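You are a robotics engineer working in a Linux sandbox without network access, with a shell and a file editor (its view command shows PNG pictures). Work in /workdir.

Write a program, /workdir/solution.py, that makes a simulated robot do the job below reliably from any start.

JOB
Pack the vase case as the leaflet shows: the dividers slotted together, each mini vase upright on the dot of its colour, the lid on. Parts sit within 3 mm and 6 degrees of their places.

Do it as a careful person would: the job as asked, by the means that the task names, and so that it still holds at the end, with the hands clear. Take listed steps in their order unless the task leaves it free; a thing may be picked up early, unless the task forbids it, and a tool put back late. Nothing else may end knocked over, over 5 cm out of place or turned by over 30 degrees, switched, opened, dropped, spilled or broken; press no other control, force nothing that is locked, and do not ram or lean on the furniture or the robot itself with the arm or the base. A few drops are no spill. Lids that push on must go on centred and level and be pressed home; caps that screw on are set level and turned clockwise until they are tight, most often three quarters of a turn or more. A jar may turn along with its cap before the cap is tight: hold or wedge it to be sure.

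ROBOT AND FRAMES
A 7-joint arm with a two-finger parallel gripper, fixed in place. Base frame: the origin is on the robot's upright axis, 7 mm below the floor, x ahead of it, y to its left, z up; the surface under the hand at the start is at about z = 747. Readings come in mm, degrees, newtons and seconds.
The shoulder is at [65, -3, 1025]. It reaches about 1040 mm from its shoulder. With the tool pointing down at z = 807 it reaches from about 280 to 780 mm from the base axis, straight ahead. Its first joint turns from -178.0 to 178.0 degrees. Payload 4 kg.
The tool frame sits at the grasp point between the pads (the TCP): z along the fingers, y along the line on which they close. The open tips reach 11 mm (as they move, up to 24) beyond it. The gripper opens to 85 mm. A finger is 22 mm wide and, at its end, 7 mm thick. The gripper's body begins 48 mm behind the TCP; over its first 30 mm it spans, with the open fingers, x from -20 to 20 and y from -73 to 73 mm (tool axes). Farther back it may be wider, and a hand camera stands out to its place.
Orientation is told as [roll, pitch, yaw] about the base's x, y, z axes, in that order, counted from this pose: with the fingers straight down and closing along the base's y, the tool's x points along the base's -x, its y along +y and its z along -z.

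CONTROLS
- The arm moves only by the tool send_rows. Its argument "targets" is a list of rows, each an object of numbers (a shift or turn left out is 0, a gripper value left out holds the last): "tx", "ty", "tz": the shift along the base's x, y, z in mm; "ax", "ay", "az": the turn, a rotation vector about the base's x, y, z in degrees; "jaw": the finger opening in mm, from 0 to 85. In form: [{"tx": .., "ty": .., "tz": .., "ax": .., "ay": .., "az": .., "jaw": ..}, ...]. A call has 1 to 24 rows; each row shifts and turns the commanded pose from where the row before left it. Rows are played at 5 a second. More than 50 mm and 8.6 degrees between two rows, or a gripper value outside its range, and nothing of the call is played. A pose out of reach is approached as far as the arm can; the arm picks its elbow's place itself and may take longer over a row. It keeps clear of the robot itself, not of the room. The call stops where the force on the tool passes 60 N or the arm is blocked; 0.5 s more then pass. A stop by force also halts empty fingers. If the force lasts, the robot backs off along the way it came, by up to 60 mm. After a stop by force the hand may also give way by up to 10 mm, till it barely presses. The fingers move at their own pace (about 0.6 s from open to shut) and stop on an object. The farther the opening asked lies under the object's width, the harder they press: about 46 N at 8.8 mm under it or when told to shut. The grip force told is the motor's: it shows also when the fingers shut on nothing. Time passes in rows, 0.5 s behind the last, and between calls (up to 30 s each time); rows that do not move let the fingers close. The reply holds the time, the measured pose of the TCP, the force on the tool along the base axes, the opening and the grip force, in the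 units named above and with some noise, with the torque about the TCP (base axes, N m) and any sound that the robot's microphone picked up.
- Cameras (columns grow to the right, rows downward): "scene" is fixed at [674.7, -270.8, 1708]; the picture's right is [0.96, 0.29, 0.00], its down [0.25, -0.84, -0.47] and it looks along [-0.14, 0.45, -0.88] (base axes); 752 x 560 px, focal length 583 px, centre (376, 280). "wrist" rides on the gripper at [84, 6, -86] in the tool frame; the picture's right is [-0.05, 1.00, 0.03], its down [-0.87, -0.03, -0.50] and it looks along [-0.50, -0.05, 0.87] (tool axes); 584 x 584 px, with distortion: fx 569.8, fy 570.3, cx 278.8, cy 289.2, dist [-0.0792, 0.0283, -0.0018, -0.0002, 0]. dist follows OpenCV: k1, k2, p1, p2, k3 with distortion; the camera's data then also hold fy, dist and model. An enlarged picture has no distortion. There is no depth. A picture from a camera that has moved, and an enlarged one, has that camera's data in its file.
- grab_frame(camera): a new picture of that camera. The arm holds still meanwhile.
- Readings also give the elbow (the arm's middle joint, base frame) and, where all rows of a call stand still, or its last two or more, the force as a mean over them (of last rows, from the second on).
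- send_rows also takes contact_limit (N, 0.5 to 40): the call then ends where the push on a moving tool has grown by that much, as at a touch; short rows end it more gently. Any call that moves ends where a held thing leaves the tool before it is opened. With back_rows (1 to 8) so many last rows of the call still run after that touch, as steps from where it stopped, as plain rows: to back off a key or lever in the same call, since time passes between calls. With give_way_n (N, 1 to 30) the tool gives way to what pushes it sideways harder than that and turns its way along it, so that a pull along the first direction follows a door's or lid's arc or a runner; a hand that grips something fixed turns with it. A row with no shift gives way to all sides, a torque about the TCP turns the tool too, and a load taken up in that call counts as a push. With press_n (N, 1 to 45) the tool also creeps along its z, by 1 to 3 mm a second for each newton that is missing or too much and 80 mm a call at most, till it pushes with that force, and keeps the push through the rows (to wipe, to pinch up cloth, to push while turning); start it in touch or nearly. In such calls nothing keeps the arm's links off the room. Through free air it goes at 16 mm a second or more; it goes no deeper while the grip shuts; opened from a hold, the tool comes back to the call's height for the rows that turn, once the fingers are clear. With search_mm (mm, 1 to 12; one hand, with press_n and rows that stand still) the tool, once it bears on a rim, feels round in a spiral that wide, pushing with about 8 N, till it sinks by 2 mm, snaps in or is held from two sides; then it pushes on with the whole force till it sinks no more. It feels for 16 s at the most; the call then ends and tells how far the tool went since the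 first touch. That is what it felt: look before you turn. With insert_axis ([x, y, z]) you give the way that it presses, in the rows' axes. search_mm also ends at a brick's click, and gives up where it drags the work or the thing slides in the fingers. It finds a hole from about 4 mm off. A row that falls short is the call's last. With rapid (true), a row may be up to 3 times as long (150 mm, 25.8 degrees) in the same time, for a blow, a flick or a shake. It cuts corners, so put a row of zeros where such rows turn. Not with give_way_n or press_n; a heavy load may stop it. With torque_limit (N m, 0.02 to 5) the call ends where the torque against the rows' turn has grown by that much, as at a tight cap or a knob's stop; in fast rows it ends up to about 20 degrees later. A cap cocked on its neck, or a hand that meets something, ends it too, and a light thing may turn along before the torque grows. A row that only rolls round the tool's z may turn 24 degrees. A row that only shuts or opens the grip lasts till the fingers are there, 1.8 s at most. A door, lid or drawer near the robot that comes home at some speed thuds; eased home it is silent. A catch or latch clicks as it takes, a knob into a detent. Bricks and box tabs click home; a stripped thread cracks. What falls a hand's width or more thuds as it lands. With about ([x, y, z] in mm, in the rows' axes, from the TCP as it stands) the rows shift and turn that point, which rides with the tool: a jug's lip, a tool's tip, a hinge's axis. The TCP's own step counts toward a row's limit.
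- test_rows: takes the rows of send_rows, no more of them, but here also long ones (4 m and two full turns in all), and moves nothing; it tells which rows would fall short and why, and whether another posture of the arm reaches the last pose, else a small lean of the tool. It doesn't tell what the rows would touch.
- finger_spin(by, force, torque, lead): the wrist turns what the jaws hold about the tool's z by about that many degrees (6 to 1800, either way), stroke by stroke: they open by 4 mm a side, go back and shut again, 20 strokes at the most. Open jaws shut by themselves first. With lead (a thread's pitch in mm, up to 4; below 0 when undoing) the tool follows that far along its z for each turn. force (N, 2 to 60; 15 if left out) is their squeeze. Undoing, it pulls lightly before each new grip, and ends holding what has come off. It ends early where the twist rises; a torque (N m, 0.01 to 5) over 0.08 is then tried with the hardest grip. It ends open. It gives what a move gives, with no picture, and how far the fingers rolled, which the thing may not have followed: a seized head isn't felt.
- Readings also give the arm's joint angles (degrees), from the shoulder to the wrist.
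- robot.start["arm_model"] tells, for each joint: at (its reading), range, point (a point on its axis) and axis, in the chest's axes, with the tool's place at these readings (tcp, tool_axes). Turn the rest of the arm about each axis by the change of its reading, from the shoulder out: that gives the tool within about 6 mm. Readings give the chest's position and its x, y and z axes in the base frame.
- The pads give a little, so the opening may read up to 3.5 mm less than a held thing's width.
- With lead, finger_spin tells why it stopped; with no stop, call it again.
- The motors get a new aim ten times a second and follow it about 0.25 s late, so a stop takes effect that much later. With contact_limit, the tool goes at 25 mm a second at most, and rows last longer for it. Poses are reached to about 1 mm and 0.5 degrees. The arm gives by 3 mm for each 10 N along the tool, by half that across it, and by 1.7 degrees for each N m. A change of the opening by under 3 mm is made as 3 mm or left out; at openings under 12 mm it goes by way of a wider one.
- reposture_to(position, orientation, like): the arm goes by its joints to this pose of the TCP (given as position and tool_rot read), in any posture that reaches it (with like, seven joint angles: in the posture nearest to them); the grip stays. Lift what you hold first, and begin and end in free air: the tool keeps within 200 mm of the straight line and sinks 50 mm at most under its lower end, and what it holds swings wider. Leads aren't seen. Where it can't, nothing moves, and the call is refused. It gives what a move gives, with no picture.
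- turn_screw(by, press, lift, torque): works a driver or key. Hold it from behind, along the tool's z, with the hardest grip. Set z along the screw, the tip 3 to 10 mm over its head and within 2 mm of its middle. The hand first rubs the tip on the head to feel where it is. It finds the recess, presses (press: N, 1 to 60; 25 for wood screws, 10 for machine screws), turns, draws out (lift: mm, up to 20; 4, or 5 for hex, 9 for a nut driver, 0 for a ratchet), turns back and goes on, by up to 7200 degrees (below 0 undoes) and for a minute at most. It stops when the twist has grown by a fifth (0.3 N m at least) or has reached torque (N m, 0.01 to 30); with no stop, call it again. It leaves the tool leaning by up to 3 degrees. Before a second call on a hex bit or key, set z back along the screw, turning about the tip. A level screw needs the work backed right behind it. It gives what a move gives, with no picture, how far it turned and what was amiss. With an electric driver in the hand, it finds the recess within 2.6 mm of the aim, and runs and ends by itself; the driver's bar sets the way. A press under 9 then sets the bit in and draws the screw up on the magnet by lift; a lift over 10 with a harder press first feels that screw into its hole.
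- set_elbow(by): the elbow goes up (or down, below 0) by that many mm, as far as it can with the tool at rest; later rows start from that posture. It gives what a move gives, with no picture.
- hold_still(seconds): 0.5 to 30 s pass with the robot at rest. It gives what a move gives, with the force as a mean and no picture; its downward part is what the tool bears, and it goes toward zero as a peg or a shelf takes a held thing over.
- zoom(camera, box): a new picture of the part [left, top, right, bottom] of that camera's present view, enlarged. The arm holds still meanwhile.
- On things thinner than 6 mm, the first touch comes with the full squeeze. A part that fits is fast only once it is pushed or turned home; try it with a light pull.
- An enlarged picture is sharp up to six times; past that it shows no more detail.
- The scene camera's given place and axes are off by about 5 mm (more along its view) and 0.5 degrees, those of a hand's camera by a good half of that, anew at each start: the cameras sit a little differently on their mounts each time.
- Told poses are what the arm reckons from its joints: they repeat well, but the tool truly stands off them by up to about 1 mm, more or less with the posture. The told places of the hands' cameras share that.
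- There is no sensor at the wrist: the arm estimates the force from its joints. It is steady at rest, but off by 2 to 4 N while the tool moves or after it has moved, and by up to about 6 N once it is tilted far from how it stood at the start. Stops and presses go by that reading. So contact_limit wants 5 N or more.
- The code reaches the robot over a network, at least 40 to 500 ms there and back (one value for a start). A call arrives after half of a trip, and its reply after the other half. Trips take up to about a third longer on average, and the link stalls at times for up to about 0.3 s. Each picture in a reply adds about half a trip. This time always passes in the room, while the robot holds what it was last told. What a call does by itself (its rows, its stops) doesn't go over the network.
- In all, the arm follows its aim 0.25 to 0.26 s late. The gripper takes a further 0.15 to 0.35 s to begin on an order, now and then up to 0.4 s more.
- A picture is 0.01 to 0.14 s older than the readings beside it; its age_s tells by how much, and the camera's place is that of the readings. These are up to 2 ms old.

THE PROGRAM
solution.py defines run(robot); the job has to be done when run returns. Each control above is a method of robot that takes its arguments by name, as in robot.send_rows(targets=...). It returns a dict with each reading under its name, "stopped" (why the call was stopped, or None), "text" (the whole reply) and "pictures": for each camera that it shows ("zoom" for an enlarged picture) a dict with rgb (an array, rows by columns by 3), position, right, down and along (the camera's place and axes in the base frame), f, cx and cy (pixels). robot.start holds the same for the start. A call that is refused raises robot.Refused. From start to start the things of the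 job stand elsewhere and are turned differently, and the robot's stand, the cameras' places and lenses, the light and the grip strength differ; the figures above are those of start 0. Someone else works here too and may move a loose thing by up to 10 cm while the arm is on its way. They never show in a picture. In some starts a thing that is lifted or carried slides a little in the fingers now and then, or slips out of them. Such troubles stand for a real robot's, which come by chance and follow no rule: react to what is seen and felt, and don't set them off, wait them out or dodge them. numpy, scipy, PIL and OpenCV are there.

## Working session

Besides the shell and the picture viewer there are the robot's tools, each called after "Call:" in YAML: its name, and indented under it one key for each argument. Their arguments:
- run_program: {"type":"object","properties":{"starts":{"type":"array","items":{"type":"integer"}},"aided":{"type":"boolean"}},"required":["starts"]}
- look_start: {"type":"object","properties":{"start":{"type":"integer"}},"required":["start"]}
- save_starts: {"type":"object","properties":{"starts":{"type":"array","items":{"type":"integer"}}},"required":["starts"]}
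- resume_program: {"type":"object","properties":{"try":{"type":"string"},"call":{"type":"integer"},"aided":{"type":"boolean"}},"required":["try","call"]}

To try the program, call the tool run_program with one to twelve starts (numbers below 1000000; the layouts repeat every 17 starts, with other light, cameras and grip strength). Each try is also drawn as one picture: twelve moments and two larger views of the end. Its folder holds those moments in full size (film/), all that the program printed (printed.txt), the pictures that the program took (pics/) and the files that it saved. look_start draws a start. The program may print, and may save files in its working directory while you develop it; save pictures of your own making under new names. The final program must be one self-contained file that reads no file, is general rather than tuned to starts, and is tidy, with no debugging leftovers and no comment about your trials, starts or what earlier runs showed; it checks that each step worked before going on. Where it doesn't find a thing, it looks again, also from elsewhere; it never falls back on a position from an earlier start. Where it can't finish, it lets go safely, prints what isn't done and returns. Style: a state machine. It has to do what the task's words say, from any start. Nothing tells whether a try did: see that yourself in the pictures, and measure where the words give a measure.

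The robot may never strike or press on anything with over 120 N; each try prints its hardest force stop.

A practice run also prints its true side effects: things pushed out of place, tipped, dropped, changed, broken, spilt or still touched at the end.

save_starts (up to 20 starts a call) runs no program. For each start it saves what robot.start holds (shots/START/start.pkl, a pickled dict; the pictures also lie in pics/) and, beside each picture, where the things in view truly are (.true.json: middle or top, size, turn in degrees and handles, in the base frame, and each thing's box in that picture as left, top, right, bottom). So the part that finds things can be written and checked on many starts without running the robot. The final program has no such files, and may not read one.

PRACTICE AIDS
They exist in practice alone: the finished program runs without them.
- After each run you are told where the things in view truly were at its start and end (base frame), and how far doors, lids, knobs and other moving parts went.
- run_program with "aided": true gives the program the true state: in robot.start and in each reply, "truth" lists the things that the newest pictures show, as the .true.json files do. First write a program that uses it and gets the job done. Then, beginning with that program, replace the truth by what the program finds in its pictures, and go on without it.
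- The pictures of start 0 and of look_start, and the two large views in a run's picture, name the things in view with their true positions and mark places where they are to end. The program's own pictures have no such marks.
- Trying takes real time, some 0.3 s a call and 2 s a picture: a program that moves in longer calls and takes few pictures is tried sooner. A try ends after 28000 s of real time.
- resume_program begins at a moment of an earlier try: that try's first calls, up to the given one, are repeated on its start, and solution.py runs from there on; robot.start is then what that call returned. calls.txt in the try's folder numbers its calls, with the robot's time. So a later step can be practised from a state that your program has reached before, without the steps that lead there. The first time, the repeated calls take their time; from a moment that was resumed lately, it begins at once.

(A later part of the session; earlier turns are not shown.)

```bash
cd /workdir; sed -n 1,60p src/d_vision.py; sed -n 165,182p src/d_vision.py; sed -n 1,14p src/c_shapes.py; sed -n 125,156p src/c_shapes.py; sed -n '/^class Lid/,$p' src/e_parts.py
```

```text
# ------------------------------------------------------------------ vision

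HUES = {"red": (-22, 12), "orange": (17, 35), "yellow": (41, 66),
        "green": (85, 165), "blue": (195, 230), "purple": (250, 325), "handle": (12, 33)}

GAMMA = 1.4  # with this contrast a blurred edge stays in its place

# How far a fit may stray from its guess: shifts (mm), then turns (degrees).
FLAT_ON_BOARD = np.array([50, 50, 0.5, 0.15, 0.15, 50.0])
ABOUT_LEVEL = np.array([50, 50, 4, 1, 1, 50.0])
ANY_WAY = np.array([50, 50, 4, 10, 10, 50.0])
ANYHOW = np.full(6, 50.0)
UNSURE = np.array([50, 50, 50, 3, 3, 50.0])


class View:
    """A picture without distortion, and the place that it was taken from."""

    def __init__(self, picture, correction=np.eye(4)):
        self.told = shift(picture["position"])
        axes = np.column_stack([picture["right"], picture["down"], picture["along"]])
        self.told[:3, :3] = Rotation.from_matrix(axes).as_matrix()
        self.pose = self.told @ correction
        self.f = picture["f"]
        self.centre = np.array([picture["cx"], picture["cy"]]) - 0.5
        self.hand = []  # (solid, pose) of whatever rides in front of the lens
        rgb = picture["rgb"]
        self.size = np.array(rgb.shape[1::-1])
        if "dist" in picture:
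            lens = np.array([[self.f, 0, self.centre[0]], [0, picture["fy"], self.centre[1]], [0, 0, 1]])
            ideal = lens.copy()
            ideal[1, 1] = self.f
            maps = cv2.initUndistortRectifyMap(lens, np.asarray(picture["dist"], float), None, ideal,
                                               self.size.tolist(), cv2.CV_32FC1)
            rgb = cv2.remap(rgb, *maps, cv2.INTER_CUBIC, borderMode=cv2.BORDER_REPLICATE)
        self.rgb = cv2.GaussianBlur(rgb.astype(np.float32) / 255, (0, 0), 0.7)
        self.hsv = cv2.cvtColor(self.rgb, cv2.COLOR_RGB2HSV)
        self.paints = {}
        self.blind = np.zeros(rgb.shape[:2], np.uint8)

    def without(self, known):
        """The view, blind along the edges of some known (solid, pose) pairs."""
        other = copy.copy(self)
        other.blind = self.blind.copy()
        for solid, pose in known:
            eye = apply(inverse(pose), self.eye)
            ends = [(a, b) for a, b, *faces in solid.creases() if np.dot(faces, eye - a).max() > 0]
            cv2.polylines(other.blind, self.project(apply(pose, ends))[0].round().astype(np.int32), False, 1, 4)
        other.lines = self.lines[sample(other.blind, np.linspace(self.lines[:, 0], self.lines[:, 1], 9)).mean(axis=0) < 0.8]
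        return other

    @property
    def eye(self):
        return place_of(self.pose)

    def project(self, points):
        """Pixels of points, and the pixels per mm there."""
        local = (points - self.eye) @ self.pose[:3, :3]
        density = self.f / np.maximum(local[..., 2:], 1.0)
        return local[..., :2] * density + self.centre, density[..., 0]

class Match:
    """The edges in some views that lie within `span` mm of a shape's expected outline."""

    def __init__(self, views, shape, pose, span, blockers):
        outlines = [shape.outline(apply(inverse(pose), view.eye)) for view in views]
        shown = [outline[view.shows(apply(pose, shape.points[outline]), blockers)] for view, outline in zip(views, outlines)]
        source = np.repeat(range(len(views)), list(map(len, shown)))
        self.possible = sum(map(len, outlines))
        self.points, self.owners = shape.points[np.concatenate(shown)], shape.owners[np.concatenate(shown)]
        self.eyes = np.array([view.eye for view in views])[source]
        self.planes, self.weights, self.grain = np.zeros((len(source), 3)), np.zeros(len(source)), np.ones(len(source))
        for number in set(source):
            own = source == number
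            self.planes[own], self.weights[own], self.grain[own] = edges_near(views[number], shape, pose, span, shown[number])

    def misses(self, pose):
        """How far each model point is from the plane of sight through its edge."""
# ------------------------------------------------------------------ shapes

# Nominal sizes of the kit; its true scale is measured on the case.
CELL = 50.0
INSIDE = np.array([75.1, 50.1])  # half the length and width of the case's floor
FLOOR, LEDGE, RIM = 6.0, 24.0, 32.9
LONG_HALF, SHORT_HALF, DIVIDER_HEIGHT = 74.5, 49.5, 29.0
VASE_HEIGHT = 54.0
LID_HALF, LID_TOP, HANDLE_TOP = np.array([83.3, 58.1]), 44.5, 61.4
BOARD_SIZE, BOARD_THICKNESS = np.array([805.0, 316.0]), 9.0
STAND_WIDTH, STAND_HEIGHT = 15.0, 8.0
CELLS = np.array([(i * CELL, j * CELL / 2, FLOOR) for i in (-1, 0, 1) for j in (-1, 1)])


    circle = 15.45 * np.column_stack([np.cos(angles), np.sin(angles)])
    dots = [border(a, b, Z, outward) for cell in empty for a, b, outward in sides(circle + cell[:2], FLOOR + 0.1)]
    groups = [Edges("dot", dots, 4.0), Edges("wood", prism_edges(body, 0.4, LEDGE - 0.9), 3.0), Edges("light", tops, 5.0),
              Edges("dark", [edge for pose in vases for edge in mouth_edges(pose)], 4.0)]
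    return Shape(scale, solids, groups, folds=2)


def divider_shapes(scale, half, slots, slots_up):
    """The divider as it shows on the board, in any light, and in its seat: there by its lit top alone."""
    top, middle = DIVIDER_HEIGHT, DIVIDER_HEIGHT / 2
    outline = [(half - 2, 0), (half, 2), (half, top - 2), (half - 2, top)]
    for x in sorted(slots, reverse=True):
        outline += [(x + 3.3, top), (x + 1.25, top - 3.3), (x + 1.25, middle),
                    (x - 1.25, middle), (x - 1.25, top - 3.3), (x - 3.3, top)]
    outline = np.array(outline + [(2 - half, top), (-half, top - 2), (-half, 2), (2 - half, 0)])
    cuts = [2 - half] + [x + side * 3.3 for x in sorted(slots) for side in (-1, 1)] + [half - 2]
    teeth = list(zip(cuts[::2], cuts[1::2]))
    pieces = [box((2 - half, half - 2), (0, middle), (-1, 1)), *(box(tooth, (0, top), (-1, 1)) for tooth in teeth)]
    pieces += [box((side * half, side * (half - 3)), (2, top - 2), (-1, 1)) for side in (-1, 1)]
    stand = turn(X * 90) if slots_up else shift(Z * top) @ turn(X * -90)
    solids = [Solid(apply(stand, piece)) for piece in pieces]

    def stood(edges):
        return [(*apply(stand, [a, b]), *apply(attitude_of(stand), [first, second])) for a, b, first, second in edges]

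    faces = Edges("white", stood(level_edges(outline, -1, -Z) + level_edges(outline, 1, Z)), 2.0, against_itself=False)
    strips = [border(a, b, Z, outward) for left, right in (teeth if slots_up else [(cuts[0], cuts[-1])])
              for a, b, outward in sides(rectangle((right - left) / 2, 1) + [(left + right) / 2, 0], top)]
    rims = stood([border(a, b, Z, outward) for z in (-1, 1) for a, b, outward in sides(outline, z)])
    return [Shape(scale, solids, [edges], folds=2) for edges in (faces, Edges("", rims, 2.5), Edges("light", strips, 2.0))]


class Lid(Part):
    needed, needed_in_space = 0.45, 0.45
    glimpse = 0.09
    berth = 2.0
    good_sides, best_slant = (-130, -50, 50, 130), 35
    play = np.array([3, 0.5, 0.3, 0.1, 2, 0.1])
    hover = FLOOR + VASE_HEIGHT - LEDGE + 8
    entered = 5.0
    slack = (1.2, 1, 0.7)
    press = 15.0

    def __init__(self, scale, seat):
        super().__init__("lid", lid_shape(scale), seat)

    def sightings(self, view, world):
        seen = []
        for spot in spots(view, "handle", world.level + 55, 12, 6):
            if world.on_table(spot):
                guesses = [self.standing(spot - Z * 55, yaw) for yaw in range(0, 180, 9)]
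                seen += recognise([view], self.shape, guesses, FLAT_ON_BOARD, 9, tries=2)
        return sorted(seen, key=lambda sighting: -sighting.merit)

    def sightings_in_space(self, views, world, near):
        tilts = [0 * X, *(apply(turn(Z * side), X * angle) for side in range(0, 360, 45) for angle in (13, 26, 39))]
        attitudes = [turn(Z * yaw) @ turn(tilt) for yaw in range(0, 180, 9) for tilt in tilts]
        handle = Z * (LID_TOP + HANDLE_TOP) / 2 * self.shape.scale
        return self.tumbled(views, world, handle, lumps(views, "handle", near + Z * 35, 12), attitudes)

    def grasps(self):
        scale = self.shape.scale
        tips = Z * (LID_TOP * scale + 3)
        return [Grasp(pinch(tips, roll, 0, 0, width * scale), width * scale, width + 16, width * scale - 8, width)
                for roll, width in ((0, 17.3), (180, 17.3), (90, 30.3), (270, 30.3))]
```

```bash
cd /workdir; awk 'length>120{print substr(FILENAME,5,1)":"FNR": "$0}' src/*.py; cat dev/build.sh; wc -l src/*.py
```

```text
b:90:             elbow = shift(self.shoulder) @ turn(Z * (self.joints[0] - self.joints[2])) @ shift(self.upper_arm * unit(Z + X / 5))
c:127:     groups = [Edges("dot", dots, 4.0), Edges("wood", prism_edges(body, 0.4, LEDGE - 0.9), 3.0), Edges("light", tops, 5.0),
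c:154:     return [Shape(scale, solids, [edges], folds=2) for edges in (faces, Edges("", rims, 2.5), Edges("light", strips, 2.0))]
d:49:         other.lines = self.lines[sample(other.blind, np.linspace(self.lines[:, 0], self.lines[:, 1], 9)).mean(axis=0) < 0.8]
d:171:         shown = [outline[view.shows(apply(pose, shape.points[outline]), blockers)] for view, outline in zip(views, outlines)]
d:179:             self.planes[own], self.weights[own], self.grain[own] = edges_near(views[number], shape, pose, span, shown[number])
d:246:     a, b = (view.rays(view.lines[norm(view.lines[:, 1] - view.lines[:, 0], axis=1) > 1.5 * least]) for view in (first, second))
d:252:         return view.eye + rays * ((planes @ (other.eye - view.eye))[:, None] / np.where(rates == 0, 1e-12, rates))[..., None]
d:283:         return cv2.GaussianBlur(strength, (0, 0), reach / step) / (cv2.GaussianBlur(framed, (0, 0), reach / step) + 1e-3)
e:70:         return world.settled(view, self, best_of(fit([view], self.shape, self.pose @ shift(step), self.freedom, 3.5, blockers)
e:82:         sightings = [fit([view], shape, tool @ shift(slide) @ in_hand, self.play, 2.4, blockers, tool) for slide in self.slides]
e:136:         self.shape = self.seated_shape = case_shape(self.shape.scale, [inverse(self.pose) @ vase.pose for vase in vases])
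e:191:                 edges.append(shift((a + b) / 2) @ turn(Z * heading(b - a)) @ turn(Y * (angle_between(unit(b - a), Z) - 90)))
e:201:         return [seen for sighting in rough for seen in best([sighting.pose @ change for change in changes], self.half, tries=2)]
e:223:                 grasps.append(Grasp(twin @ pinch((-x, 0, top), 0, pitch, 15, 2), 2, max(13, 1.5 * abs(bank)), 0, cost, bank))
e:233:         """Where the side of the shut fingers can push it when it lies flat, and one step of that; from under its middle."""
f:65:         """The stands are the narrow strips of wood on the board. Of one that seems too narrow, either side may be hidden."""
f:66:         grid = np.stack(np.meshgrid(*(np.arange(8 - half, half - 8, 1.5) for half in self.board_half), STAND_HEIGHT), axis=-1)[:, :, 0]
f:72:         self.stands = [prism(cv2.boxPoints((middle, [max(side, 2 * STAND_WIDTH - side) for side in size], yaw)), 0, STAND_HEIGHT)
f:84:         self.parts += [Divider(f"{which} short divider", scale, floor @ shift(X * x * scale) @ turn(Z * 90), crosswise=True)
f:86:         self.parts += [Vase(colour, scale, shift(CELLS[self.case.colours.index(colour)] * scale)) for colour in VASE_ORDER]
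f:101:         """How far a frame on the board is from standing just short of its front or a side, with its x pointing over the edge."""
f:265:         seated = best_of(fit([view], part.seated_shape, seat, part.seat_play, span, blockers, axes=seat) for span in (3, 8))
f:283:         slope = [(side * 900, y + back, z) for side in (-1, 1) for back, z in ((5, -9), (200, 265), (400, 265), (400, -9))]
f:293:             near = points[norm(points - part.shape.centre(part.pose), axis=1) < part.shape.radius + berth * max(nearest, 0)]
g:108:         """Pushes a flat divider in thought. For each step: where its frame gets to, its room there, and the tool's way."""
g:122:         """The tool's way for the first of a few pushes that bring an end of a fallen divider out over the board's edge."""
g:139:                         heapq.heappush(queue, (cost + 1.5 * self.world.off_brink(moved), next(order), cost, moved, first or way))
h:127:         """Finds the board and all loose things in the overview; the dividers last, for the lid's edges resemble them."""
h:152:             views = [self.look_at(near, 230 + part.shape.radius + 60 * (len(places) > 1), *wish) for wish in STUDY_VIEWS]
h:286:         arm.move(shift(unit(place_of(way[-2]) - place_of(way[-1])) * 3) @ arm.aim, shift(Z * STANDOFF) @ arm.aim, stride=8)
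#!/bin/bash
# dev/build.sh [final]
cd /workdir; python - <<'P'
import glob
open('solution.py','w').write('\n\n\n'.join(open(f).read().strip('\n') for f in sorted(glob.glob('src/*.py')))+'\n')
P
[ "$1" = final ] || cat dev/debug.py >> solution.py; python -c "import ast;ast.parse(open('solution.py').read())"
   155 src/a_geometry.py
   199 src/b_arm.py
   176 src/c_shapes.py
   304 src/d_vision.py
   371 src/e_parts.py
   339 src/f_world.py
   173 src/g_plan.py
   474 src/h_packer.py
  2191 total
```

```bash
cd /workdir; cat src/a_geometry.py src/b_arm.py src/c_shapes.py
```

```text
"""Packs the vase case: long divider, short dividers, six vases, lid.

Every part is found by fitting a model of its edges to pictures of the wrist
camera. A state machine (Packer) takes each part through find, grasp, carry,
seat, release and check. Units are mm, degrees and newtons; poses are 4 x 4
matrices in the base frame.
"""
import collections
import contextlib
import copy
import functools
import heapq
import itertools
import math
from dataclasses import dataclass, replace
from enum import Enum, auto

import cv2
import numpy as np
from scipy import ndimage
from scipy.optimize import least_squares, linear_sum_assignment
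from scipy.spatial import ConvexHull
from scipy.spatial.transform import Rotation

VASE_ORDER = ("yellow", "orange", "red", "purple", "blue", "green")  # steps 4 and 5 of the leaflet
TABLE_HEIGHT = 747.0  # as the job gives it; good for the first looks only

# ---------------------------------------------------------------- geometry

X, Y, Z = np.eye(3)
DOWN = np.diag([-1.0, 1.0, -1.0, 1.0])  # the tool at roll = pitch = yaw = 0
inverse = np.linalg.inv
norm = np.linalg.norm


def shift(vector):
    pose = np.eye(4)
    pose[:3, 3] = vector
    return pose


def turn(vector):
    pose = np.eye(4)
    pose[:3, :3] = cv2.Rodrigues(np.radians(vector))[0]
    return pose


def displacement(six):
    return shift(six[:3]) @ turn(six[3:6])


def place_of(pose):
    return pose[:3, 3]


def attitude_of(pose):
    return shift(-place_of(pose)) @ pose


def turn_of(pose):
    return Rotation.from_matrix(pose[:3, :3]).as_rotvec(degrees=True)


def apply(pose, points):
    return np.asarray(points) @ pose[:3, :3].T + pose[:3, 3]


def unit(vectors):
    return vectors / np.maximum(norm(vectors, axis=-1, keepdims=True), 1e-9)


def wrap(angle):
    return (angle + 180) % 360 - 180


def heading(vector):
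    return math.degrees(math.atan2(vector[1], vector[0]))


def angle_between(a, b):
    return math.degrees(math.acos(min(1.0, max(-1.0, a @ b))))


def angle_about(axis, a, b):
    return math.degrees(math.atan2(np.cross(a, b) @ axis, a @ b))


def swing(a, b):
    """The shortest turn that takes the direction a to b."""
    return unit(np.cross(a, b)) * angle_between(a, b)


def lean_of(pose):
    return angle_between(pose[:3, 2], Z)


def gap(a, b):
    """How far two poses are apart, in mm and in degrees."""
    return norm(place_of(a) - place_of(b)), norm(turn_of(inverse(a) @ b))


def box(xs, ys, zs):
    return np.array(list(itertools.product(xs, ys, zs)), float)


def rectangle(half_x, half_y):
    return np.array([(1, -1), (1, 1), (-1, 1), (-1, -1)]) * [half_x, half_y]


def at_height(outline, z):
    return np.column_stack([outline, np.full(len(outline), float(z))])


class Solid:
    """The convex hull of some corners."""

    def __init__(self, corners):
        self.corners = np.asarray(corners, float)
        self.hull = ConvexHull(self.corners)
        self.planes = np.unique(self.hull.equations.round(6), axis=0)
        self.middle = self.corners.mean(axis=0)
        self.radius = norm(self.corners - self.middle, axis=1).max()

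    def distance(self, points):
        return (points @ self.planes[:, :3].T + self.planes[:, 3]).max(axis=1)

    def hides(self, eye, points, margin=0.0, depth=1.0):
        """Which sight lines, followed to `depth` times their length, cross the solid."""
        height = self.planes[:, :3] @ eye + self.planes[:, 3] - margin
        rate = (points - eye) @ self.planes[:, :3].T
        crossing = -height / np.where(rate == 0, 1e-12, rate)
        enters = np.where(rate < 0, crossing, 0).max(axis=1, initial=0)
        leaves = np.where(rate >= 0, crossing, depth).min(axis=1, initial=depth)
        return enters < leaves

    def creases(self):
        """The edges, each as its two ends and the normals of its two faces."""
        normals = self.hull.equations[:, :3]
        for face, neighbours in enumerate(self.hull.neighbors):
            for corner, other in enumerate(neighbours):
                if other > face and normals[face] @ normals[other] < 0.9999:
                    a, b = self.corners[np.delete(self.hull.simplices[face], corner)]
                    yield a, b, normals[face], normals[other]

    def skin(self, spacing):
        """Points all over the surface."""
        points = [self.corners]
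        for a, b, c in self.corners[self.hull.simplices]:
            n = math.ceil(norm([b - a, c - a, c - b], axis=1).max() / spacing)
            shares = np.array([(i, j) for i in range(n + 1) for j in range(n + 1 - i)]) / n
            points.append(a + shares @ [b - a, c - a])
        points = np.vstack(points)
        return points[np.unique(np.round(points / (0.7 * spacing)), axis=0, return_index=True)[1]]


# --------------------------------------------------------------------- arm

WIDE_OPEN = 85.0
FINGER_HALF = 11.0  # half its width
ROW_KEYS = ("tx", "ty", "tz", "ax", "ay", "az")
MAX_ROWS = 24
IDLE_SQUEEZE = 0.4  # what empty fingers may read
ELBOW_END = 141.0


class Trouble(Exception):
    """A step did not work as planned."""


def fingertip(opening):
    """How far the fingertips reach beyond the TCP; they swing on 57.5 mm links."""
    return math.sqrt(57.5 ** 2 - (opening / 2 - 5.5) ** 2) - 33.0


def hand_solids(opening):
    """Fingers, palm, wrist and cameras in the tool frame."""
    inner, tip = opening / 2, fingertip(opening)
    knuckle = max(61.0, inner + 31)
    sections = [(FINGER_HALF, [(inner, tip), (inner + 7.5, tip), (inner + 7.5, tip - 38), (inner, tip - 38)]),
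                (13, [(inner + 5, tip - 18), (inner + 13, tip - 18), (inner + 31, tip - 46), (inner + 5, tip - 46)]),
                (20, [(inner + 2, tip - 39), (inner + 31, tip - 46), (knuckle, -58), (knuckle, -95), (8, -80)])]
    fingers = [[(x, side * y, z) for x in (-half, half) for y, z in section]
               for side in (-1, 1) for half, section in sections]
    body = [box((-38, 38), (-43, 43), (-150, -68)), box((-47, 47), (-47, 47), (-330, -150)),
            box((38, 110), (-24, 24), (-135, -72)), box((38, 95), (-50, 50), (-215, -155)),
            box((-72, -38), (-25, 25), (-165, -100))]
    return [Solid(corners) for corners in fingers + body]


class Arm:
    """Moves the tool by poses and keeps track of the pose it was last told."""

    def __init__(self, robot):
        self.robot = robot
        self.read(robot.start)
        self.aim = self.pose.copy()
        self.jaw = WIDE_OPEN
        model = robot.start["arm_model"]
        joints = np.array(model["point"])
        self.shoulder = np.array([*joints[0, :2], joints[1, 2]]) + robot.start["chest position"]
        self.upper_arm = norm(joints[3] - joints[1])
        self.forearm = norm(joints[5] - joints[3])
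        self.hand = norm(model["tcp"] - joints[5])

    def read(self, reply):
        self.pose = shift(reply["position"])
        self.pose[:3, :3] = Rotation.from_euler("xyz", reply["tool_rot"], degrees=True).as_matrix() @ DOWN[:3, :3]
        self.joints = np.array(reply["joint angles"])
        self.force = np.array(reply["contact_force"])
        self.opening = reply["gripper_width"]
        self.squeeze = reply["finger_force"]

    def to_wrist(self, pose):
        return place_of(pose) - self.hand * pose[:3, 2] - self.shoulder

    def posture(self, pose):
        """The joint angles for a pose, with the elbow straight up."""
        wrist = self.to_wrist(pose)
        a, b = self.upper_arm, self.forearm
        bend = math.acos(np.clip((wrist @ wrist - a * a - b * b) / (2 * a * b), -1, 1))
        rise = math.asin(unit(wrist)[2]) + math.atan2(b * math.sin(bend), a + b * math.cos(bend))
        outward = unit(wrist * [1, 1, 0])
        forearm = outward * math.cos(rise - bend) + Z * math.sin(rise - bend)
        hinge = unit(np.cross(forearm, pose[:3, 2]))
        return np.array([heading(wrist), 90 - math.degrees(rise), 0.0, math.degrees(bend),
                         -angle_about(forearm, np.cross(Z, outward), hinge), angle_between(forearm, pose[:3, 2]),
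                         -angle_about(pose[:3, 2], hinge, -pose[:3, 1])])

    def reaches(self, pose):
        _, _, _, elbow, roll, wrist, twist = self.posture(pose)
        return 16 < elbow < ELBOW_END - 2 and abs(roll) < 115 and 14 < wrist < 110 and abs(twist) < 155

    def drawn_in(self, pose):
        """The pose, moved toward the shoulder by as little as it takes to reach it."""
        inward = unit((self.shoulder - place_of(pose)) * [1, 1, 0])
        return next(filter(self.reaches, (shift(inward * way) @ pose for way in range(0, 80, 4))), pose)

    def raise_elbow(self):
        """Takes up the elbow-up posture that all planning assumes; the tool must be in free air.

        A shoulder that faces backward can come round only while the upper arm is about upright.
        """
        goal = self.aim
        if abs(wrap(self.joints[0] - self.posture(goal)[0])) > 90:
            elbow = shift(self.shoulder) @ turn(Z * (self.joints[0] - self.joints[2])) @ shift(self.upper_arm * unit(Z + X / 5))
            goal = elbow @ shift(X * self.forearm - Z * self.hand) @ turn(Z * 180) @ DOWN
        orientation = Rotation.from_matrix((goal @ DOWN)[:3, :3]).as_euler("xyz", degrees=True)
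        try:
            self.read(self.robot.reposture_to(position=place_of(goal).tolist(), orientation=orientation.tolist(),
                                              like=np.clip(self.posture(goal), -165, 165).tolist()))
            self.aim = goal
        except self.robot.Refused:
            self.read(self.robot.set_elbow(by=200))

    def twist_and_lean(self, pose):
        """An attitude as the turn of the last joint, roughly, and the lean from straight down."""
        lean = swing(-Z, pose[:3, 2])
        yaw = heading((turn(-lean) @ pose)[:3, 0])
        twist = self.posture(pose)[6]
        return np.array([twist + wrap(yaw - heading(place_of(pose) - self.shoulder) - twist), *lean])

    def line(self, start, end, stride):
        """Poses along a straight line, turning the way round that the last joint allows."""
        first, last = self.twist_and_lean(start), self.twist_and_lean(end)
        if abs(first[0]) > 150 and abs(first[0] - self.joints[6]) > 250:
            first[0] -= math.copysign(360, first[0])
        if abs(wrap(last[0] - first[0])) < 20:
            last[0] = first[0] + wrap(last[0] - first[0])

        def between(share):
            place = place_of(start) + share * (place_of(end) - place_of(start))
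            twist, *lean = first + share * (last - first)
            return shift(place) @ turn(lean) @ turn(Z * (twist + heading(place - self.shoulder) + 180)) @ DOWN

        count = max(1, math.ceil(gap(start, end)[0] / stride))
        while True:
            poses = [between((i + 1) / count) for i in range(count)]
            sharpest = max(gap(a, b)[1] for a, b in zip([start] + poses, poses))
            if sharpest < 8.3:
                return poses
            count = math.ceil(count * sharpest / 8.0)

    def play(self, poses, **options):
        """Sends one row for each pose. Returns why the arm stopped early, or None."""
        for first in range(0, len(poses), MAX_ROWS):
            way = [self.aim] + poses[first:first + MAX_ROWS]
            steps = [np.r_[place_of(b) - place_of(a), turn_of(b @ inverse(a))] for a, b in zip(way, way[1:])]
            rows = [dict(zip(ROW_KEYS, step.tolist()), jaw=float(self.jaw)) for step in steps]
            reply = self.robot.send_rows(targets=rows, **options)
            self.read(reply)
            self.aim = way[-1]
            if reply["stopped"] or "out of reach" in reply["text"]:
                self.aim = self.stopping_point(way)
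                return reply["stopped"] or "out of reach"
        return None

    def stopping_point(self, way):
        """After a stop, the commanded pose lies on the way, as far along as the tool got."""
        options = []
        for a, b in zip(way, way[1:]):
            step = place_of(b) - place_of(a)
            share = np.clip((place_of(self.pose) - place_of(a)) @ step / max(step @ step, 1e-9), 0, 1)
            options.append(shift(share * step) @ a @ turn(share * turn_of(inverse(a) @ b)))
        nearest = min(options, key=lambda pose: sum(gap(pose, self.pose)))
        return nearest if max(gap(nearest, self.pose)) < 1.5 else self.pose.copy()

    def move(self, *goals, stride=45.0):
        """Goes through free air, by way of all the goals."""
        poses = [self.aim]
        for goal in goals:
            poses += self.line(poses[-1], goal, stride)
        reason = self.play(poses[1:])
        if reason:
            raise Trouble(f"the arm did not arrive: {reason}")
        error = inverse(self.aim) @ self.pose
        trust = 1.0 if max(gap(self.aim, self.pose)) > 2 else 0.2
        self.aim = self.aim @ displacement(trust * np.r_[place_of(error), turn_of(error)])

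    def back_off(self, direction):
        """Goes a little that way or, where the robot's own body bars it, up and away from the body."""
        try:
            self.move(self.drawn_in(shift(30 * direction) @ self.aim), stride=8)
        except Trouble:
            outward = unit(self.to_wrist(self.aim) * [1, 1, 0])
            self.feel(self.drawn_in(shift(30 * (Z + outward)) @ self.aim))

    def feel(self, goal, limit=6.0, stride=5.0):
        """Goes slowly toward the goal. Returns whether something stopped it."""
        return self.play(self.line(self.aim, goal, stride), contact_limit=limit) is not None

    def set_jaw(self, opening):
        self.jaw = float(np.clip(opening, 0, WIDE_OPEN))
        self.play([self.aim])

    def close_lightly(self, width, force):
        """Shuts a little farther each time, till the pads just press. Short strokes are not exact, so each is long."""
        for opening in np.arange(width + 2.2, width - 4, -0.3):
            self.set_jaw(opening + 5)
            self.set_jaw(opening)
            if self.squeeze > force / 2 and self.steady_squeeze() > force:
                return

    def steady_squeeze(self):
        readings = []
        for _ in range(4):
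            self.set_jaw(self.jaw)
            readings.append(self.squeeze)
        return np.mean(readings)

    def holds(self, width):
        """Whether a thing of about this width is between the pads."""
        return 0.7 < self.opening < 1.06 * width + 1.5 and self.steady_squeeze() > IDLE_SQUEEZE


# ------------------------------------------------------------------ shapes

# Nominal sizes of the kit; its true scale is measured on the case.
CELL = 50.0
INSIDE = np.array([75.1, 50.1])  # half the length and width of the case's floor
FLOOR, LEDGE, RIM = 6.0, 24.0, 32.9
LONG_HALF, SHORT_HALF, DIVIDER_HEIGHT = 74.5, 49.5, 29.0
VASE_HEIGHT = 54.0
LID_HALF, LID_TOP, HANDLE_TOP = np.array([83.3, 58.1]), 44.5, 61.4
BOARD_SIZE, BOARD_THICKNESS = np.array([805.0, 316.0]), 9.0
STAND_WIDTH, STAND_HEIGHT = 15.0, 8.0
CELLS = np.array([(i * CELL, j * CELL / 2, FLOOR) for i in (-1, 0, 1) for j in (-1, 1)])


def prism(outline, low, high):
    return Solid(np.vstack([at_height(outline, low), at_height(outline, high)]))


def sides(outline, z):
    """Ends and outward normal of each side of an anticlockwise outline."""
    corners = at_height(outline, z)
    return [(a, b, unit(np.cross(b - a, Z))) for a, b in zip(corners, np.roll(corners, -1, axis=0))]


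def level_edges(outline, z, facing):
    return [(a, b, outward, facing) for a, b, outward in sides(outline, z)]


def posts(outline, low, high):
    walls = sides(outline, low)
    return [(b, b + Z * (high - low), outward, following[2])
            for (_, b, outward), following in zip(walls, walls[1:] + walls[:1])]


def prism_edges(outline, low, high):
    return level_edges(outline, low, -Z) + level_edges(outline, high, Z) + posts(outline, low, high)


def border(a, b, face, outward):
    """The border of a patch of colour: an edge that is an outline from every side."""
    return a, b, face + 0.01 * outward, -face + 0.01 * outward


@dataclass
class Edges:
    """Edges with one paint on their inner side; without a paint, any edge will do."""
    paint: str
    segments: list
    spacing: float = 2.5
    against_itself: bool = True  # whether they show in front of the thing's own body


class Shape:
    """A part's solids, and sample points on the edges by which it is seen."""

    def __init__(self, scale, solids, groups, folds, clear=()):
        self.scale = scale
        self.opaque = [Solid(solid.corners * scale) for solid in solids]
        self.solids = self.opaque + [Solid(solid.corners * scale) for solid in clear]
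        self.corners = np.vstack([solid.corners for solid in self.solids])
        self.skin = np.vstack([solid.skin(12) for solid in self.solids])
        self.middle = (self.corners.min(axis=0) + self.corners.max(axis=0)) / 2
        self.radius = norm(self.corners - self.middle, axis=1).max()
        self.symmetries = [turn(Z * 360 * k / folds) for k in range(folds)]
        self.groups = groups
        samples, owners = [], []
        for number, group in enumerate(groups):
            for a, b, first, second in group.segments:
                count = max(1, round(norm(b - a) / group.spacing))
                for i in range(count):
                    samples.append([(a + (b - a) * (i + 0.5) / count) * scale, unit(b - a), first, second])
                    owners.append(number)
        self.points, self.tangents, self.first, self.second = np.array(samples).transpose(1, 0, 2)
        self.outward = unit(self.first + self.second)
        self.owners = np.array(owners)
        self.lone = np.array([not groups[number].against_itself for number in owners])

    def outline(self, eye):
        """The numbers of the samples that show from a point in the shape's frame."""
        sight = eye - self.points
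        shown = np.flatnonzero((self.first * sight).sum(axis=1) * (self.second * sight).sum(axis=1) < 0)
        for solid in self.opaque:
            beside = self.points[shown] + 0.4 * self.outward[shown]
            ends = np.where(self.lone[shown, None], 2 * beside - eye, beside)
            shown = shown[~solid.hides(eye, ends)]
        return shown

    def squashed(self, axis, share):
        """The shape as it looks when it is pressed thinner along an axis."""
        press = np.eye(3) - share * np.outer(axis, axis)
        other = copy.copy(self)
        other.points, other.opaque = self.points @ press, [Solid(solid.corners @ press) for solid in self.opaque]
        return other

    def centre(self, pose):
        return apply(pose, self.middle)

    def resting(self, attitude, point):
        """The pose in which the shape has this attitude and rests centred on the point."""
        pose = shift(point - self.centre(attitude)) @ attitude
        return shift(Z * (point[2] - apply(pose, self.corners)[:, 2].min())) @ pose

    def twin_near(self, pose, other):
        """Of the poses that look alike, the one nearest to another."""
        return min((pose @ symmetry for symmetry in self.symmetries), key=lambda twin: gap(twin, other)[1])


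def mouth_edges(pose=np.eye(4)):
    outline = apply(pose, at_height(rectangle(11.35, 11.35), VASE_HEIGHT + 0.1))
    return [border(a, b, Z, outward) for a, b, outward in sides(outline[:, :2], outline[0, 2])]


def case_shape(scale, vases=()):
    """`vases` are the poses of those in the case; each hides its dot and shows its mouth instead."""
    body, rim, inside = rectangle(85.55, 60.5), rectangle(79.6, 54.6), rectangle(*INSIDE)
    solids = [prism(body, 0, FLOOR)]
    for (x, y), top in ((body[1], LEDGE), (rim[1], RIM)):
        for side in (-1, 1):
            solids.append(Solid(box((side * INSIDE[0], side * x), (-y, y), (0, top))))
            solids.append(Solid(box((-x, x), (side * INSIDE[1], side * y), (0, top))))
    tops = [border(a, b, Z, outward) for outline in (rim, inside[::-1]) for a, b, outward in sides(outline, RIM)]
    vases = [shift(place_of(pose) / scale) @ attitude_of(pose) for pose in vases]
    empty = [cell for cell in CELLS if all(norm(cell - place_of(pose)) > CELL / 2 for pose in vases)]
    angles = np.radians(np.arange(0, 360, 15))
    circle = 15.45 * np.column_stack([np.cos(angles), np.sin(angles)])
    dots = [border(a, b, Z, outward) for cell in empty for a, b, outward in sides(circle + cell[:2], FLOOR + 0.1)]
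    groups = [Edges("dot", dots, 4.0), Edges("wood", prism_edges(body, 0.4, LEDGE - 0.9), 3.0), Edges("light", tops, 5.0),
              Edges("dark", [edge for pose in vases for edge in mouth_edges(pose)], 4.0)]
    return Shape(scale, solids, groups, folds=2)


def divider_shapes(scale, half, slots, slots_up):
    """The divider as it shows on the board, in any light, and in its seat: there by its lit top alone."""
    top, middle = DIVIDER_HEIGHT, DIVIDER_HEIGHT / 2
    outline = [(half - 2, 0), (half, 2), (half, top - 2), (half - 2, top)]
    for x in sorted(slots, reverse=True):
        outline += [(x + 3.3, top), (x + 1.25, top - 3.3), (x + 1.25, middle),
                    (x - 1.25, middle), (x - 1.25, top - 3.3), (x - 3.3, top)]
    outline = np.array(outline + [(2 - half, top), (-half, top - 2), (-half, 2), (2 - half, 0)])
    cuts = [2 - half] + [x + side * 3.3 for x in sorted(slots) for side in (-1, 1)] + [half - 2]
    teeth = list(zip(cuts[::2], cuts[1::2]))
    pieces = [box((2 - half, half - 2), (0, middle), (-1, 1)), *(box(tooth, (0, top), (-1, 1)) for tooth in teeth)]
    pieces += [box((side * half, side * (half - 3)), (2, top - 2), (-1, 1)) for side in (-1, 1)]
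    stand = turn(X * 90) if slots_up else shift(Z * top) @ turn(X * -90)
    solids = [Solid(apply(stand, piece)) for piece in pieces]

    def stood(edges):
        return [(*apply(stand, [a, b]), *apply(attitude_of(stand), [first, second])) for a, b, first, second in edges]

    faces = Edges("white", stood(level_edges(outline, -1, -Z) + level_edges(outline, 1, Z)), 2.0, against_itself=False)
    strips = [border(a, b, Z, outward) for left, right in (teeth if slots_up else [(cuts[0], cuts[-1])])
              for a, b, outward in sides(rectangle((right - left) / 2, 1) + [(left + right) / 2, 0], top)]
    rims = stood([border(a, b, Z, outward) for z in (-1, 1) for a, b, outward in sides(outline, z)])
    return [Shape(scale, solids, [edges], folds=2) for edges in (faces, Edges("", rims, 2.5), Edges("light", strips, 2.0))]


def vase_shape(scale, colour):
    def fourfold(*points):
        return np.vstack([apply(turn(Z * 90 * k), points) for k in range(4)])

    body = Solid(fourfold((16.8, 16.8, 0), (21.9, 0, 12), (14.4, 14.4, 45)))
    collar = Solid(fourfold((22.3, 0, 35.2), (16.3, 14, 45), (16.3, -14, 45), (11.4, 11.4, VASE_HEIGHT)))
    facets = Edges(colour, [*body.creases(), *collar.creases()], 2.0, against_itself=False)
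    return Shape(scale, [body, collar], [facets, Edges("dark", mouth_edges(), 2.0)], folds=4)


def lid_shape(scale):
    outline = rectangle(*LID_HALF)
    handle = prism(rectangle(14.85, 8.35), LID_TOP + 0.5, HANDLE_TOP)
    band = [border(a, b, outward, facing) for z, facing in ((-0.2, -Z), (7.5, Z))
            for a, b, outward in sides(rectangle(84.1, 59.0), z)]
    groups = [Edges("handle", list(handle.creases()), 1.5), Edges("band", band, 5.0),
              Edges("haze", level_edges(outline, LID_TOP, Z) + posts(outline, 8, LID_TOP), 5.0)]
    return Shape(scale, [handle], groups, folds=2, clear=[prism(outline, 0, LID_TOP)])
```

```bash
cd /workdir; cat src/d_vision.py
```

```text
# ------------------------------------------------------------------ vision

HUES = {"red": (-22, 12), "orange": (17, 35), "yellow": (41, 66),
        "green": (85, 165), "blue": (195, 230), "purple": (250, 325), "handle": (12, 33)}

GAMMA = 1.4  # with this contrast a blurred edge stays in its place

# How far a fit may stray from its guess: shifts (mm), then turns (degrees).
FLAT_ON_BOARD = np.array([50, 50, 0.5, 0.15, 0.15, 50.0])
ABOUT_LEVEL = np.array([50, 50, 4, 1, 1, 50.0])
ANY_WAY = np.array([50, 50, 4, 10, 10, 50.0])
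ANYHOW = np.full(6, 50.0)
UNSURE = np.array([50, 50, 50, 3, 3, 50.0])


class View:
    """A picture without distortion, and the place that it was taken from."""

    def __init__(self, picture, correction=np.eye(4)):
        self.told = shift(picture["position"])
        axes = np.column_stack([picture["right"], picture["down"], picture["along"]])
        self.told[:3, :3] = Rotation.from_matrix(axes).as_matrix()
        self.pose = self.told @ correction
        self.f = picture["f"]
        self.centre = np.array([picture["cx"], picture["cy"]]) - 0.5
        self.hand = []  # (solid, pose) of whatever rides in front of the lens
        rgb = picture["rgb"]
        self.size = np.array(rgb.shape[1::-1])
        if "dist" in picture:
            lens = np.array([[self.f, 0, self.centre[0]], [0, picture["fy"], self.centre[1]], [0, 0, 1]])
            ideal = lens.copy()
            ideal[1, 1] = self.f
            maps = cv2.initUndistortRectifyMap(lens, np.asarray(picture["dist"], float), None, ideal,
                                               self.size.tolist(), cv2.CV_32FC1)
            rgb = cv2.remap(rgb, *maps, cv2.INTER_CUBIC, borderMode=cv2.BORDER_REPLICATE)
        self.rgb = cv2.GaussianBlur(rgb.astype(np.float32) / 255, (0, 0), 0.7)
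        self.hsv = cv2.cvtColor(self.rgb, cv2.COLOR_RGB2HSV)
        self.paints = {}
        self.blind = np.zeros(rgb.shape[:2], np.uint8)

    def without(self, known):
        """The view, blind along the edges of some known (solid, pose) pairs."""
        other = copy.copy(self)
        other.blind = self.blind.copy()
        for solid, pose in known:
            eye = apply(inverse(pose), self.eye)
            ends = [(a, b) for a, b, *faces in solid.creases() if np.dot(faces, eye - a).max() > 0]
            cv2.polylines(other.blind, self.project(apply(pose, ends))[0].round().astype(np.int32), False, 1, 4)
        other.lines = self.lines[sample(other.blind, np.linspace(self.lines[:, 0], self.lines[:, 1], 9)).mean(axis=0) < 0.8]
        return other

    @property
    def eye(self):
        return place_of(self.pose)

    def project(self, points):
        """Pixels of points, and the pixels per mm there."""
        local = (points - self.eye) @ self.pose[:3, :3]
        density = self.f / np.maximum(local[..., 2:], 1.0)
        return local[..., :2] * density + self.centre, density[..., 0]

    def rays(self, pixels):
        flat = (pixels - self.centre) / self.f
        return flat @ self.pose[:3, :2].T + self.pose[:3, 2]

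    def on_level(self, pixels, z):
        rays = self.rays(pixels)
        return self.eye + rays * (z - self.eye[2]) / np.minimum(rays[..., 2:], -1e-3)

    def frames(self, pixels, margin=4):
        return ((pixels > margin) & (pixels < self.size - 1 - margin)).all(axis=-1)

    def shows(self, points, blockers=()):
        """Which points are in the picture and behind neither the hand nor a blocker."""
        pixels = self.project(points)[0]
        shown = self.frames(pixels)
        columns, rows = pixels[shown].round().astype(int).T
        shown[shown] = self.blind[rows, columns] == 0
        if not shown.any():
            return shown
        middle = points[shown].mean(axis=0)
        spread = norm(points[shown] - middle, axis=1).max()
        for solid, pose in [*self.hand, *blockers]:
            aside = norm(np.cross(apply(pose, solid.middle) - self.eye, unit(middle - self.eye)))
            if aside < solid.radius + spread:
                back = inverse(pose)
                shown[shown] = ~solid.hides(apply(back, self.eye), apply(back, points[shown]), margin=1.0, depth=0.99)
        return shown

    def lines(self):
        """The ends of the straight edges."""
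        found = cv2.createLineSegmentDetector().detect((self.rgb.min(axis=2) * 255).astype(np.uint8))[0]
        return np.zeros((1, 2, 2)) if found is None else found.reshape(-1, 2, 2)

    def white_lines(self):
        """The lines that have white on one side."""
        across = unit(self.lines[:, 1] - self.lines[:, 0])[:, ::-1] * [1, -1]
        beside = self.lines.mean(axis=1, keepdims=True) + across[:, None] * np.array([[-2], [-1], [1], [2]])
        return self.lines[sample(self.paint("white"), beside).max(axis=1) > 0.85]

    def paint(self, name):
        """A picture of how much each pixel looks like the named material."""
        if name not in self.paints:
            self.paints[name] = self.mix_paint(name).astype(np.float32)
        return self.paints[name]

    def mix_paint(self, name):
        hue, saturation, value = self.hsv.transpose(2, 0, 1)
        if name in HUES:
            low, high = HUES[name]
            beyond = np.abs(wrap(hue - (low + high) / 2)) - (high - low) / 2
            return np.clip(1 - beyond / 6, 0, 1) * saturation * np.clip(value / 0.12, 0, 1)
        if name == "dot":
            return np.maximum(saturation, 1.6 * sum(self.paint(colour) for colour in ("green", "blue", "purple")))
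        if name == "white":
            return (1 - saturation) * np.clip((value - 0.1) / 0.3, 0, 1) + 0.25 * value
        if name == "wood":
            return np.clip((self.rgb[..., 0] - self.rgb[..., 2]) / 0.04, 0, 1) * np.clip((0.7 - saturation) / 0.1, 0, 1)
        if name == "band":
            return cv2.cvtColor(self.rgb, cv2.COLOR_RGB2Lab)[..., 1] / 40
        if name == "haze":
            return 2.5 * self.rgb.min(axis=2)
        return {"dark": -0.3, "light": 0.5}[name] * np.log(value + 0.05)


def sample(image, pixels):
    pixels = np.asarray(pixels, np.float32)
    return cv2.remap(image, pixels[..., 0], pixels[..., 1], cv2.INTER_LINEAR, borderMode=cv2.BORDER_REPLICATE)


def edges_near(view, shape, pose, span, shown):
    """For the shown samples of a shape: the plane of sight through the likeliest edge, its weight, and mm per pixel."""
    points, owners = shape.points[shown], shape.owners[shown]
    pixels, density = view.project(apply(pose, points))
    along = unit(view.project(apply(pose, points + 0.1 * shape.tangents[shown]))[0] - pixels)
    outward = view.project(apply(pose, points + 0.1 * shape.outward[shown]))[0] - pixels
    across = along[:, ::-1] * [1, -1]
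    across *= np.where((across * outward).sum(axis=1, keepdims=True) < 0, -1, 1)
    reach = np.clip(span * density, 2.5, 60)[:, None]
    steps = np.arange(-math.ceil(reach.max()) - 3, math.ceil(reach.max()) + 4)
    lines = pixels[:, None] + across[:, None] * steps[:, None]

    colours = sum(sample(view.rgb, lines + k * along[:, None]) for k in (-1, 1)) / 2 + 0.01
    change = norm(colours[:, 3:-1] ** GAMMA - colours[:, 1:-3] ** GAMMA, axis=2)
    before, here, after = change[:, :-2], change[:, 1:-1], change[:, 2:]
    contrast = norm(np.sqrt(colours[:, 4:-2]) - np.sqrt(colours[:, 2:-4]), axis=2)
    score = (here >= before) * (here > after) * np.clip((contrast - 0.012) / (contrast + 0.03), 0, 1)
    for number, group in enumerate(shape.groups):
        own = owners == number
        if group.paint and own.any():
            paint = sample(view.paint(group.paint), lines[own])
            inner = np.maximum(paint[:, :-6], paint[:, 1:-5])
            outer = np.minimum(paint[:, 6:], paint[:, 5:-1])
            fall = inner * (1 - 0.6 * outer) if group.paint == "wood" else (inner - outer - 0.02) / 0.12
            score[own] *= np.clip(fall, 0, 1)
    steps = steps[3:-3]
    best = (score * np.clip(1 - 0.6 * (steps / reach) ** 2, 0, 1)).argmax(axis=1)
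    pick = np.arange(len(best)), best
    bend = np.maximum(2 * here[pick] - before[pick] - after[pick], 1e-6)
    offsets = steps[best] + np.clip((after[pick] - before[pick]) / (2 * bend), -0.5, 0.5)
    found = pixels + across * offsets[:, None]
    return unit(np.cross(view.rays(found), view.rays(found + along))), score[pick], 1 / density


class Match:
    """The edges in some views that lie within `span` mm of a shape's expected outline."""

    def __init__(self, views, shape, pose, span, blockers):
        outlines = [shape.outline(apply(inverse(pose), view.eye)) for view in views]
        shown = [outline[view.shows(apply(pose, shape.points[outline]), blockers)] for view, outline in zip(views, outlines)]
        source = np.repeat(range(len(views)), list(map(len, shown)))
        self.possible = sum(map(len, outlines))
        self.points, self.owners = shape.points[np.concatenate(shown)], shape.owners[np.concatenate(shown)]
        self.eyes = np.array([view.eye for view in views])[source]
        self.planes, self.weights, self.grain = np.zeros((len(source), 3)), np.zeros(len(source)), np.ones(len(source))
        for number in set(source):
            own = source == number
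            self.planes[own], self.weights[own], self.grain[own] = edges_near(views[number], shape, pose, span, shown[number])

    def misses(self, pose):
        """How far each model point is from the plane of sight through its edge."""
        return ((apply(pose, self.points) - self.eyes) * self.planes).sum(axis=1)

    def hits(self, pose, slack=0.45):
        return (self.weights > 0.12) & (np.abs(self.misses(pose)) < slack + 0.8 * self.grain)


@dataclass
class Sighting:
    pose: np.ndarray
    support: float  # share of the expected edges that were found
    shown: float  # share of the outline that was in view
    merit: float  # found edges less missing ones
    match: Match

    @property
    def error(self):
        """From 0, where strong edges lie all along the outline, to 1."""
        closeness = np.clip(1 - (self.match.misses(self.pose) / (0.5 + self.match.grain)) ** 2, 0, 1)
        return 1 - (np.sqrt(self.match.weights) * closeness).sum() / (len(closeness) + 3)


def best_of(sightings):
    return min(sightings, key=lambda sighting: sighting.error)


def fit(views, shape, guess, freedom, span, blockers=(), axes=np.eye(4)):
    """Moves the shape from the guess onto the views' edges. `freedom` counts along `axes`."""
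    centre = shape.centre(guess)
    frame = shift(centre) @ attitude_of(axes)
    local = inverse(frame) @ guess
    stiffness = np.diag(1 / freedom ** 2)
    offset, pose = np.zeros(6), guess
    spans = [span * 0.62 ** k for k in range(8) if span * 0.62 ** k > 1.5] + [1.2, 1.0]
    for span in spans:
        match = Match(views, shape, pose, span, blockers)
        for softness in (0.6, 0.4, 0.25):
            misses = match.misses(pose)
            weights = match.weights / (1 + (misses / np.maximum(softness * span, 0.6 * match.grain)) ** 2) ** 2
            planes = match.planes @ frame[:3, :3]
            levers = apply(turn(offset[3:]) @ local, match.points)
            slopes = np.hstack([planes, np.radians(np.cross(levers, planes))])
            step = np.linalg.solve((slopes.T * weights) @ slopes + stiffness,
                                   -(slopes.T * weights) @ misses - stiffness @ offset)
            offset = np.r_[offset[:3] + step[:3], turn_of(turn(step[3:]) @ turn(offset[3:]))]
            pose = frame @ displacement(offset) @ local
    hits = match.hits(pose)
    return Sighting(pose, hits.sum() / max(len(hits), 12), len(hits) / max(match.possible, 1),
                    hits.sum() - (~hits).sum(), match)


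def recognise(views, shape, guesses, freedom, span, blockers=(), tries=4):
    """Fits the most promising of many guesses; the best sighting comes first."""
    def promise(guess):
        match = Match(views, shape, guess, span, blockers)
        return (match.weights * (1 - 0.5 * np.abs(match.misses(guess)) / span) - 0.25).sum()

    if len(guesses) > tries:
        guesses = sorted(guesses, key=promise, reverse=True)[:tries]
    return sorted((fit(views, shape, guess, freedom, span, blockers) for guess in guesses), key=lambda s: -s.merit)


def space_lines(first, second, least=15.0):
    """The ends of all stretches in space on which a line of one view may be a line of the other."""
    a, b = (view.rays(view.lines[norm(view.lines[:, 1] - view.lines[:, 0], axis=1) > 1.5 * least]) for view in (first, second))
    i, j = np.indices((len(a), len(b))).reshape(2, -1)
    planes_a, planes_b = unit(np.cross(a[i, 0], a[i, 1])), unit(np.cross(b[j, 0], b[j, 1]))

    def cut(view, rays, other, planes):
        rates = np.einsum("nek,nk->ne", rays, planes)
        return view.eye + rays * ((planes @ (other.eye - view.eye))[:, None] / np.where(rates == 0, 1e-12, rates))[..., None]

    ends = np.concatenate([cut(first, a[i], second, planes_b), cut(second, b[j], first, planes_a)], axis=1)
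    way = np.cross(planes_a, planes_b)
    order = np.einsum("nek,nk->ne", ends, way).argsort(axis=1)
    ends = np.take_along_axis(ends, order[..., None], axis=1)
    shared = (order[:, 0] // 2 != order[:, 1] // 2) & (norm(ends[:, 2] - ends[:, 1], axis=1) > least)
    return ends[shared & (norm(way, axis=1) > 0.2), 1:3]


def on_lines(view, ends):
    """Which stretches in space run along a line of the view."""
    start, way = view.lines[:, 0], view.lines[:, 1] - view.lines[:, 0]
    offsets = view.project(ends)[0][:, :, None] - start
    aside = abs((offsets * unit(way[:, ::-1] * [1, -1])).sum(axis=3)).max(axis=1)
    along = np.clip((offsets * unit(way)).sum(axis=3), 0, norm(way, axis=1))
    return ((aside < 3) & (abs(along[:, 1] - along[:, 0]) > 15)).any(axis=1)


def spots(view, paint, z, radius, count):
    """Where, at height z, the view shows round patches of a paint; the clearest first."""
    step = 3.0
    corners = view.on_level(box((0, view.size[0]), (0, view.size[1]), (0,))[:, :2], z)
    low, high = (np.clip(extreme(corners, axis=0), view.eye - 500, view.eye + 500) for extreme in (np.min, np.max))
    grid = np.stack(np.meshgrid(np.arange(low[0], high[0] + step, step), np.arange(low[1], high[1] + step, step), z),
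                    axis=-1)[:, :, 0]
    pixels = view.project(grid)[0]
    framed = view.frames(pixels).astype(np.float32)
    strength = sample(view.paint(paint), pixels) ** 2 * framed

    def mean(reach):
        return cv2.GaussianBlur(strength, (0, 0), reach / step) / (cv2.GaussianBlur(framed, (0, 0), reach / step) + 1e-3)

    contrast = (mean(0.6 * radius) - 1.2 * mean(1.6 * radius)) * framed
    peaks = (contrast == ndimage.maximum_filter(contrast, round(2 * radius / step))) & (contrast > 0.012)
    return grid[peaks][np.argsort(-contrast[peaks])][:count]


def lumps(views, paint, middle, radius):
    """Where, near a point, all views show lumps of a paint; the clearest first."""
    step = 5.0
    across, up = np.arange(-150, 151, step), np.arange(-40, 91, step)
    grid = middle + np.stack(np.meshgrid(across, across, up), axis=-1)
    pixels = [view.project(grid.reshape(len(across), -1, 3))[0] for view in views]
    seen = np.sort([sample(view.paint(paint), at) * view.frames(at) for view, at in zip(views, pixels)], axis=0)
    strength = (seen[:2] ** 2).sum(axis=0).reshape(grid.shape[:3])
    near, far = (ndimage.gaussian_filter(strength, reach * radius / step) for reach in (0.6, np.array([1.6, 1.6, 0.6])))
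    contrast = near - 1.2 * far
    peaks = (contrast == ndimage.maximum_filter(contrast, round(2 * radius / step))) & (contrast > 0)
    return grid[peaks][np.argsort(-contrast[peaks])]
```

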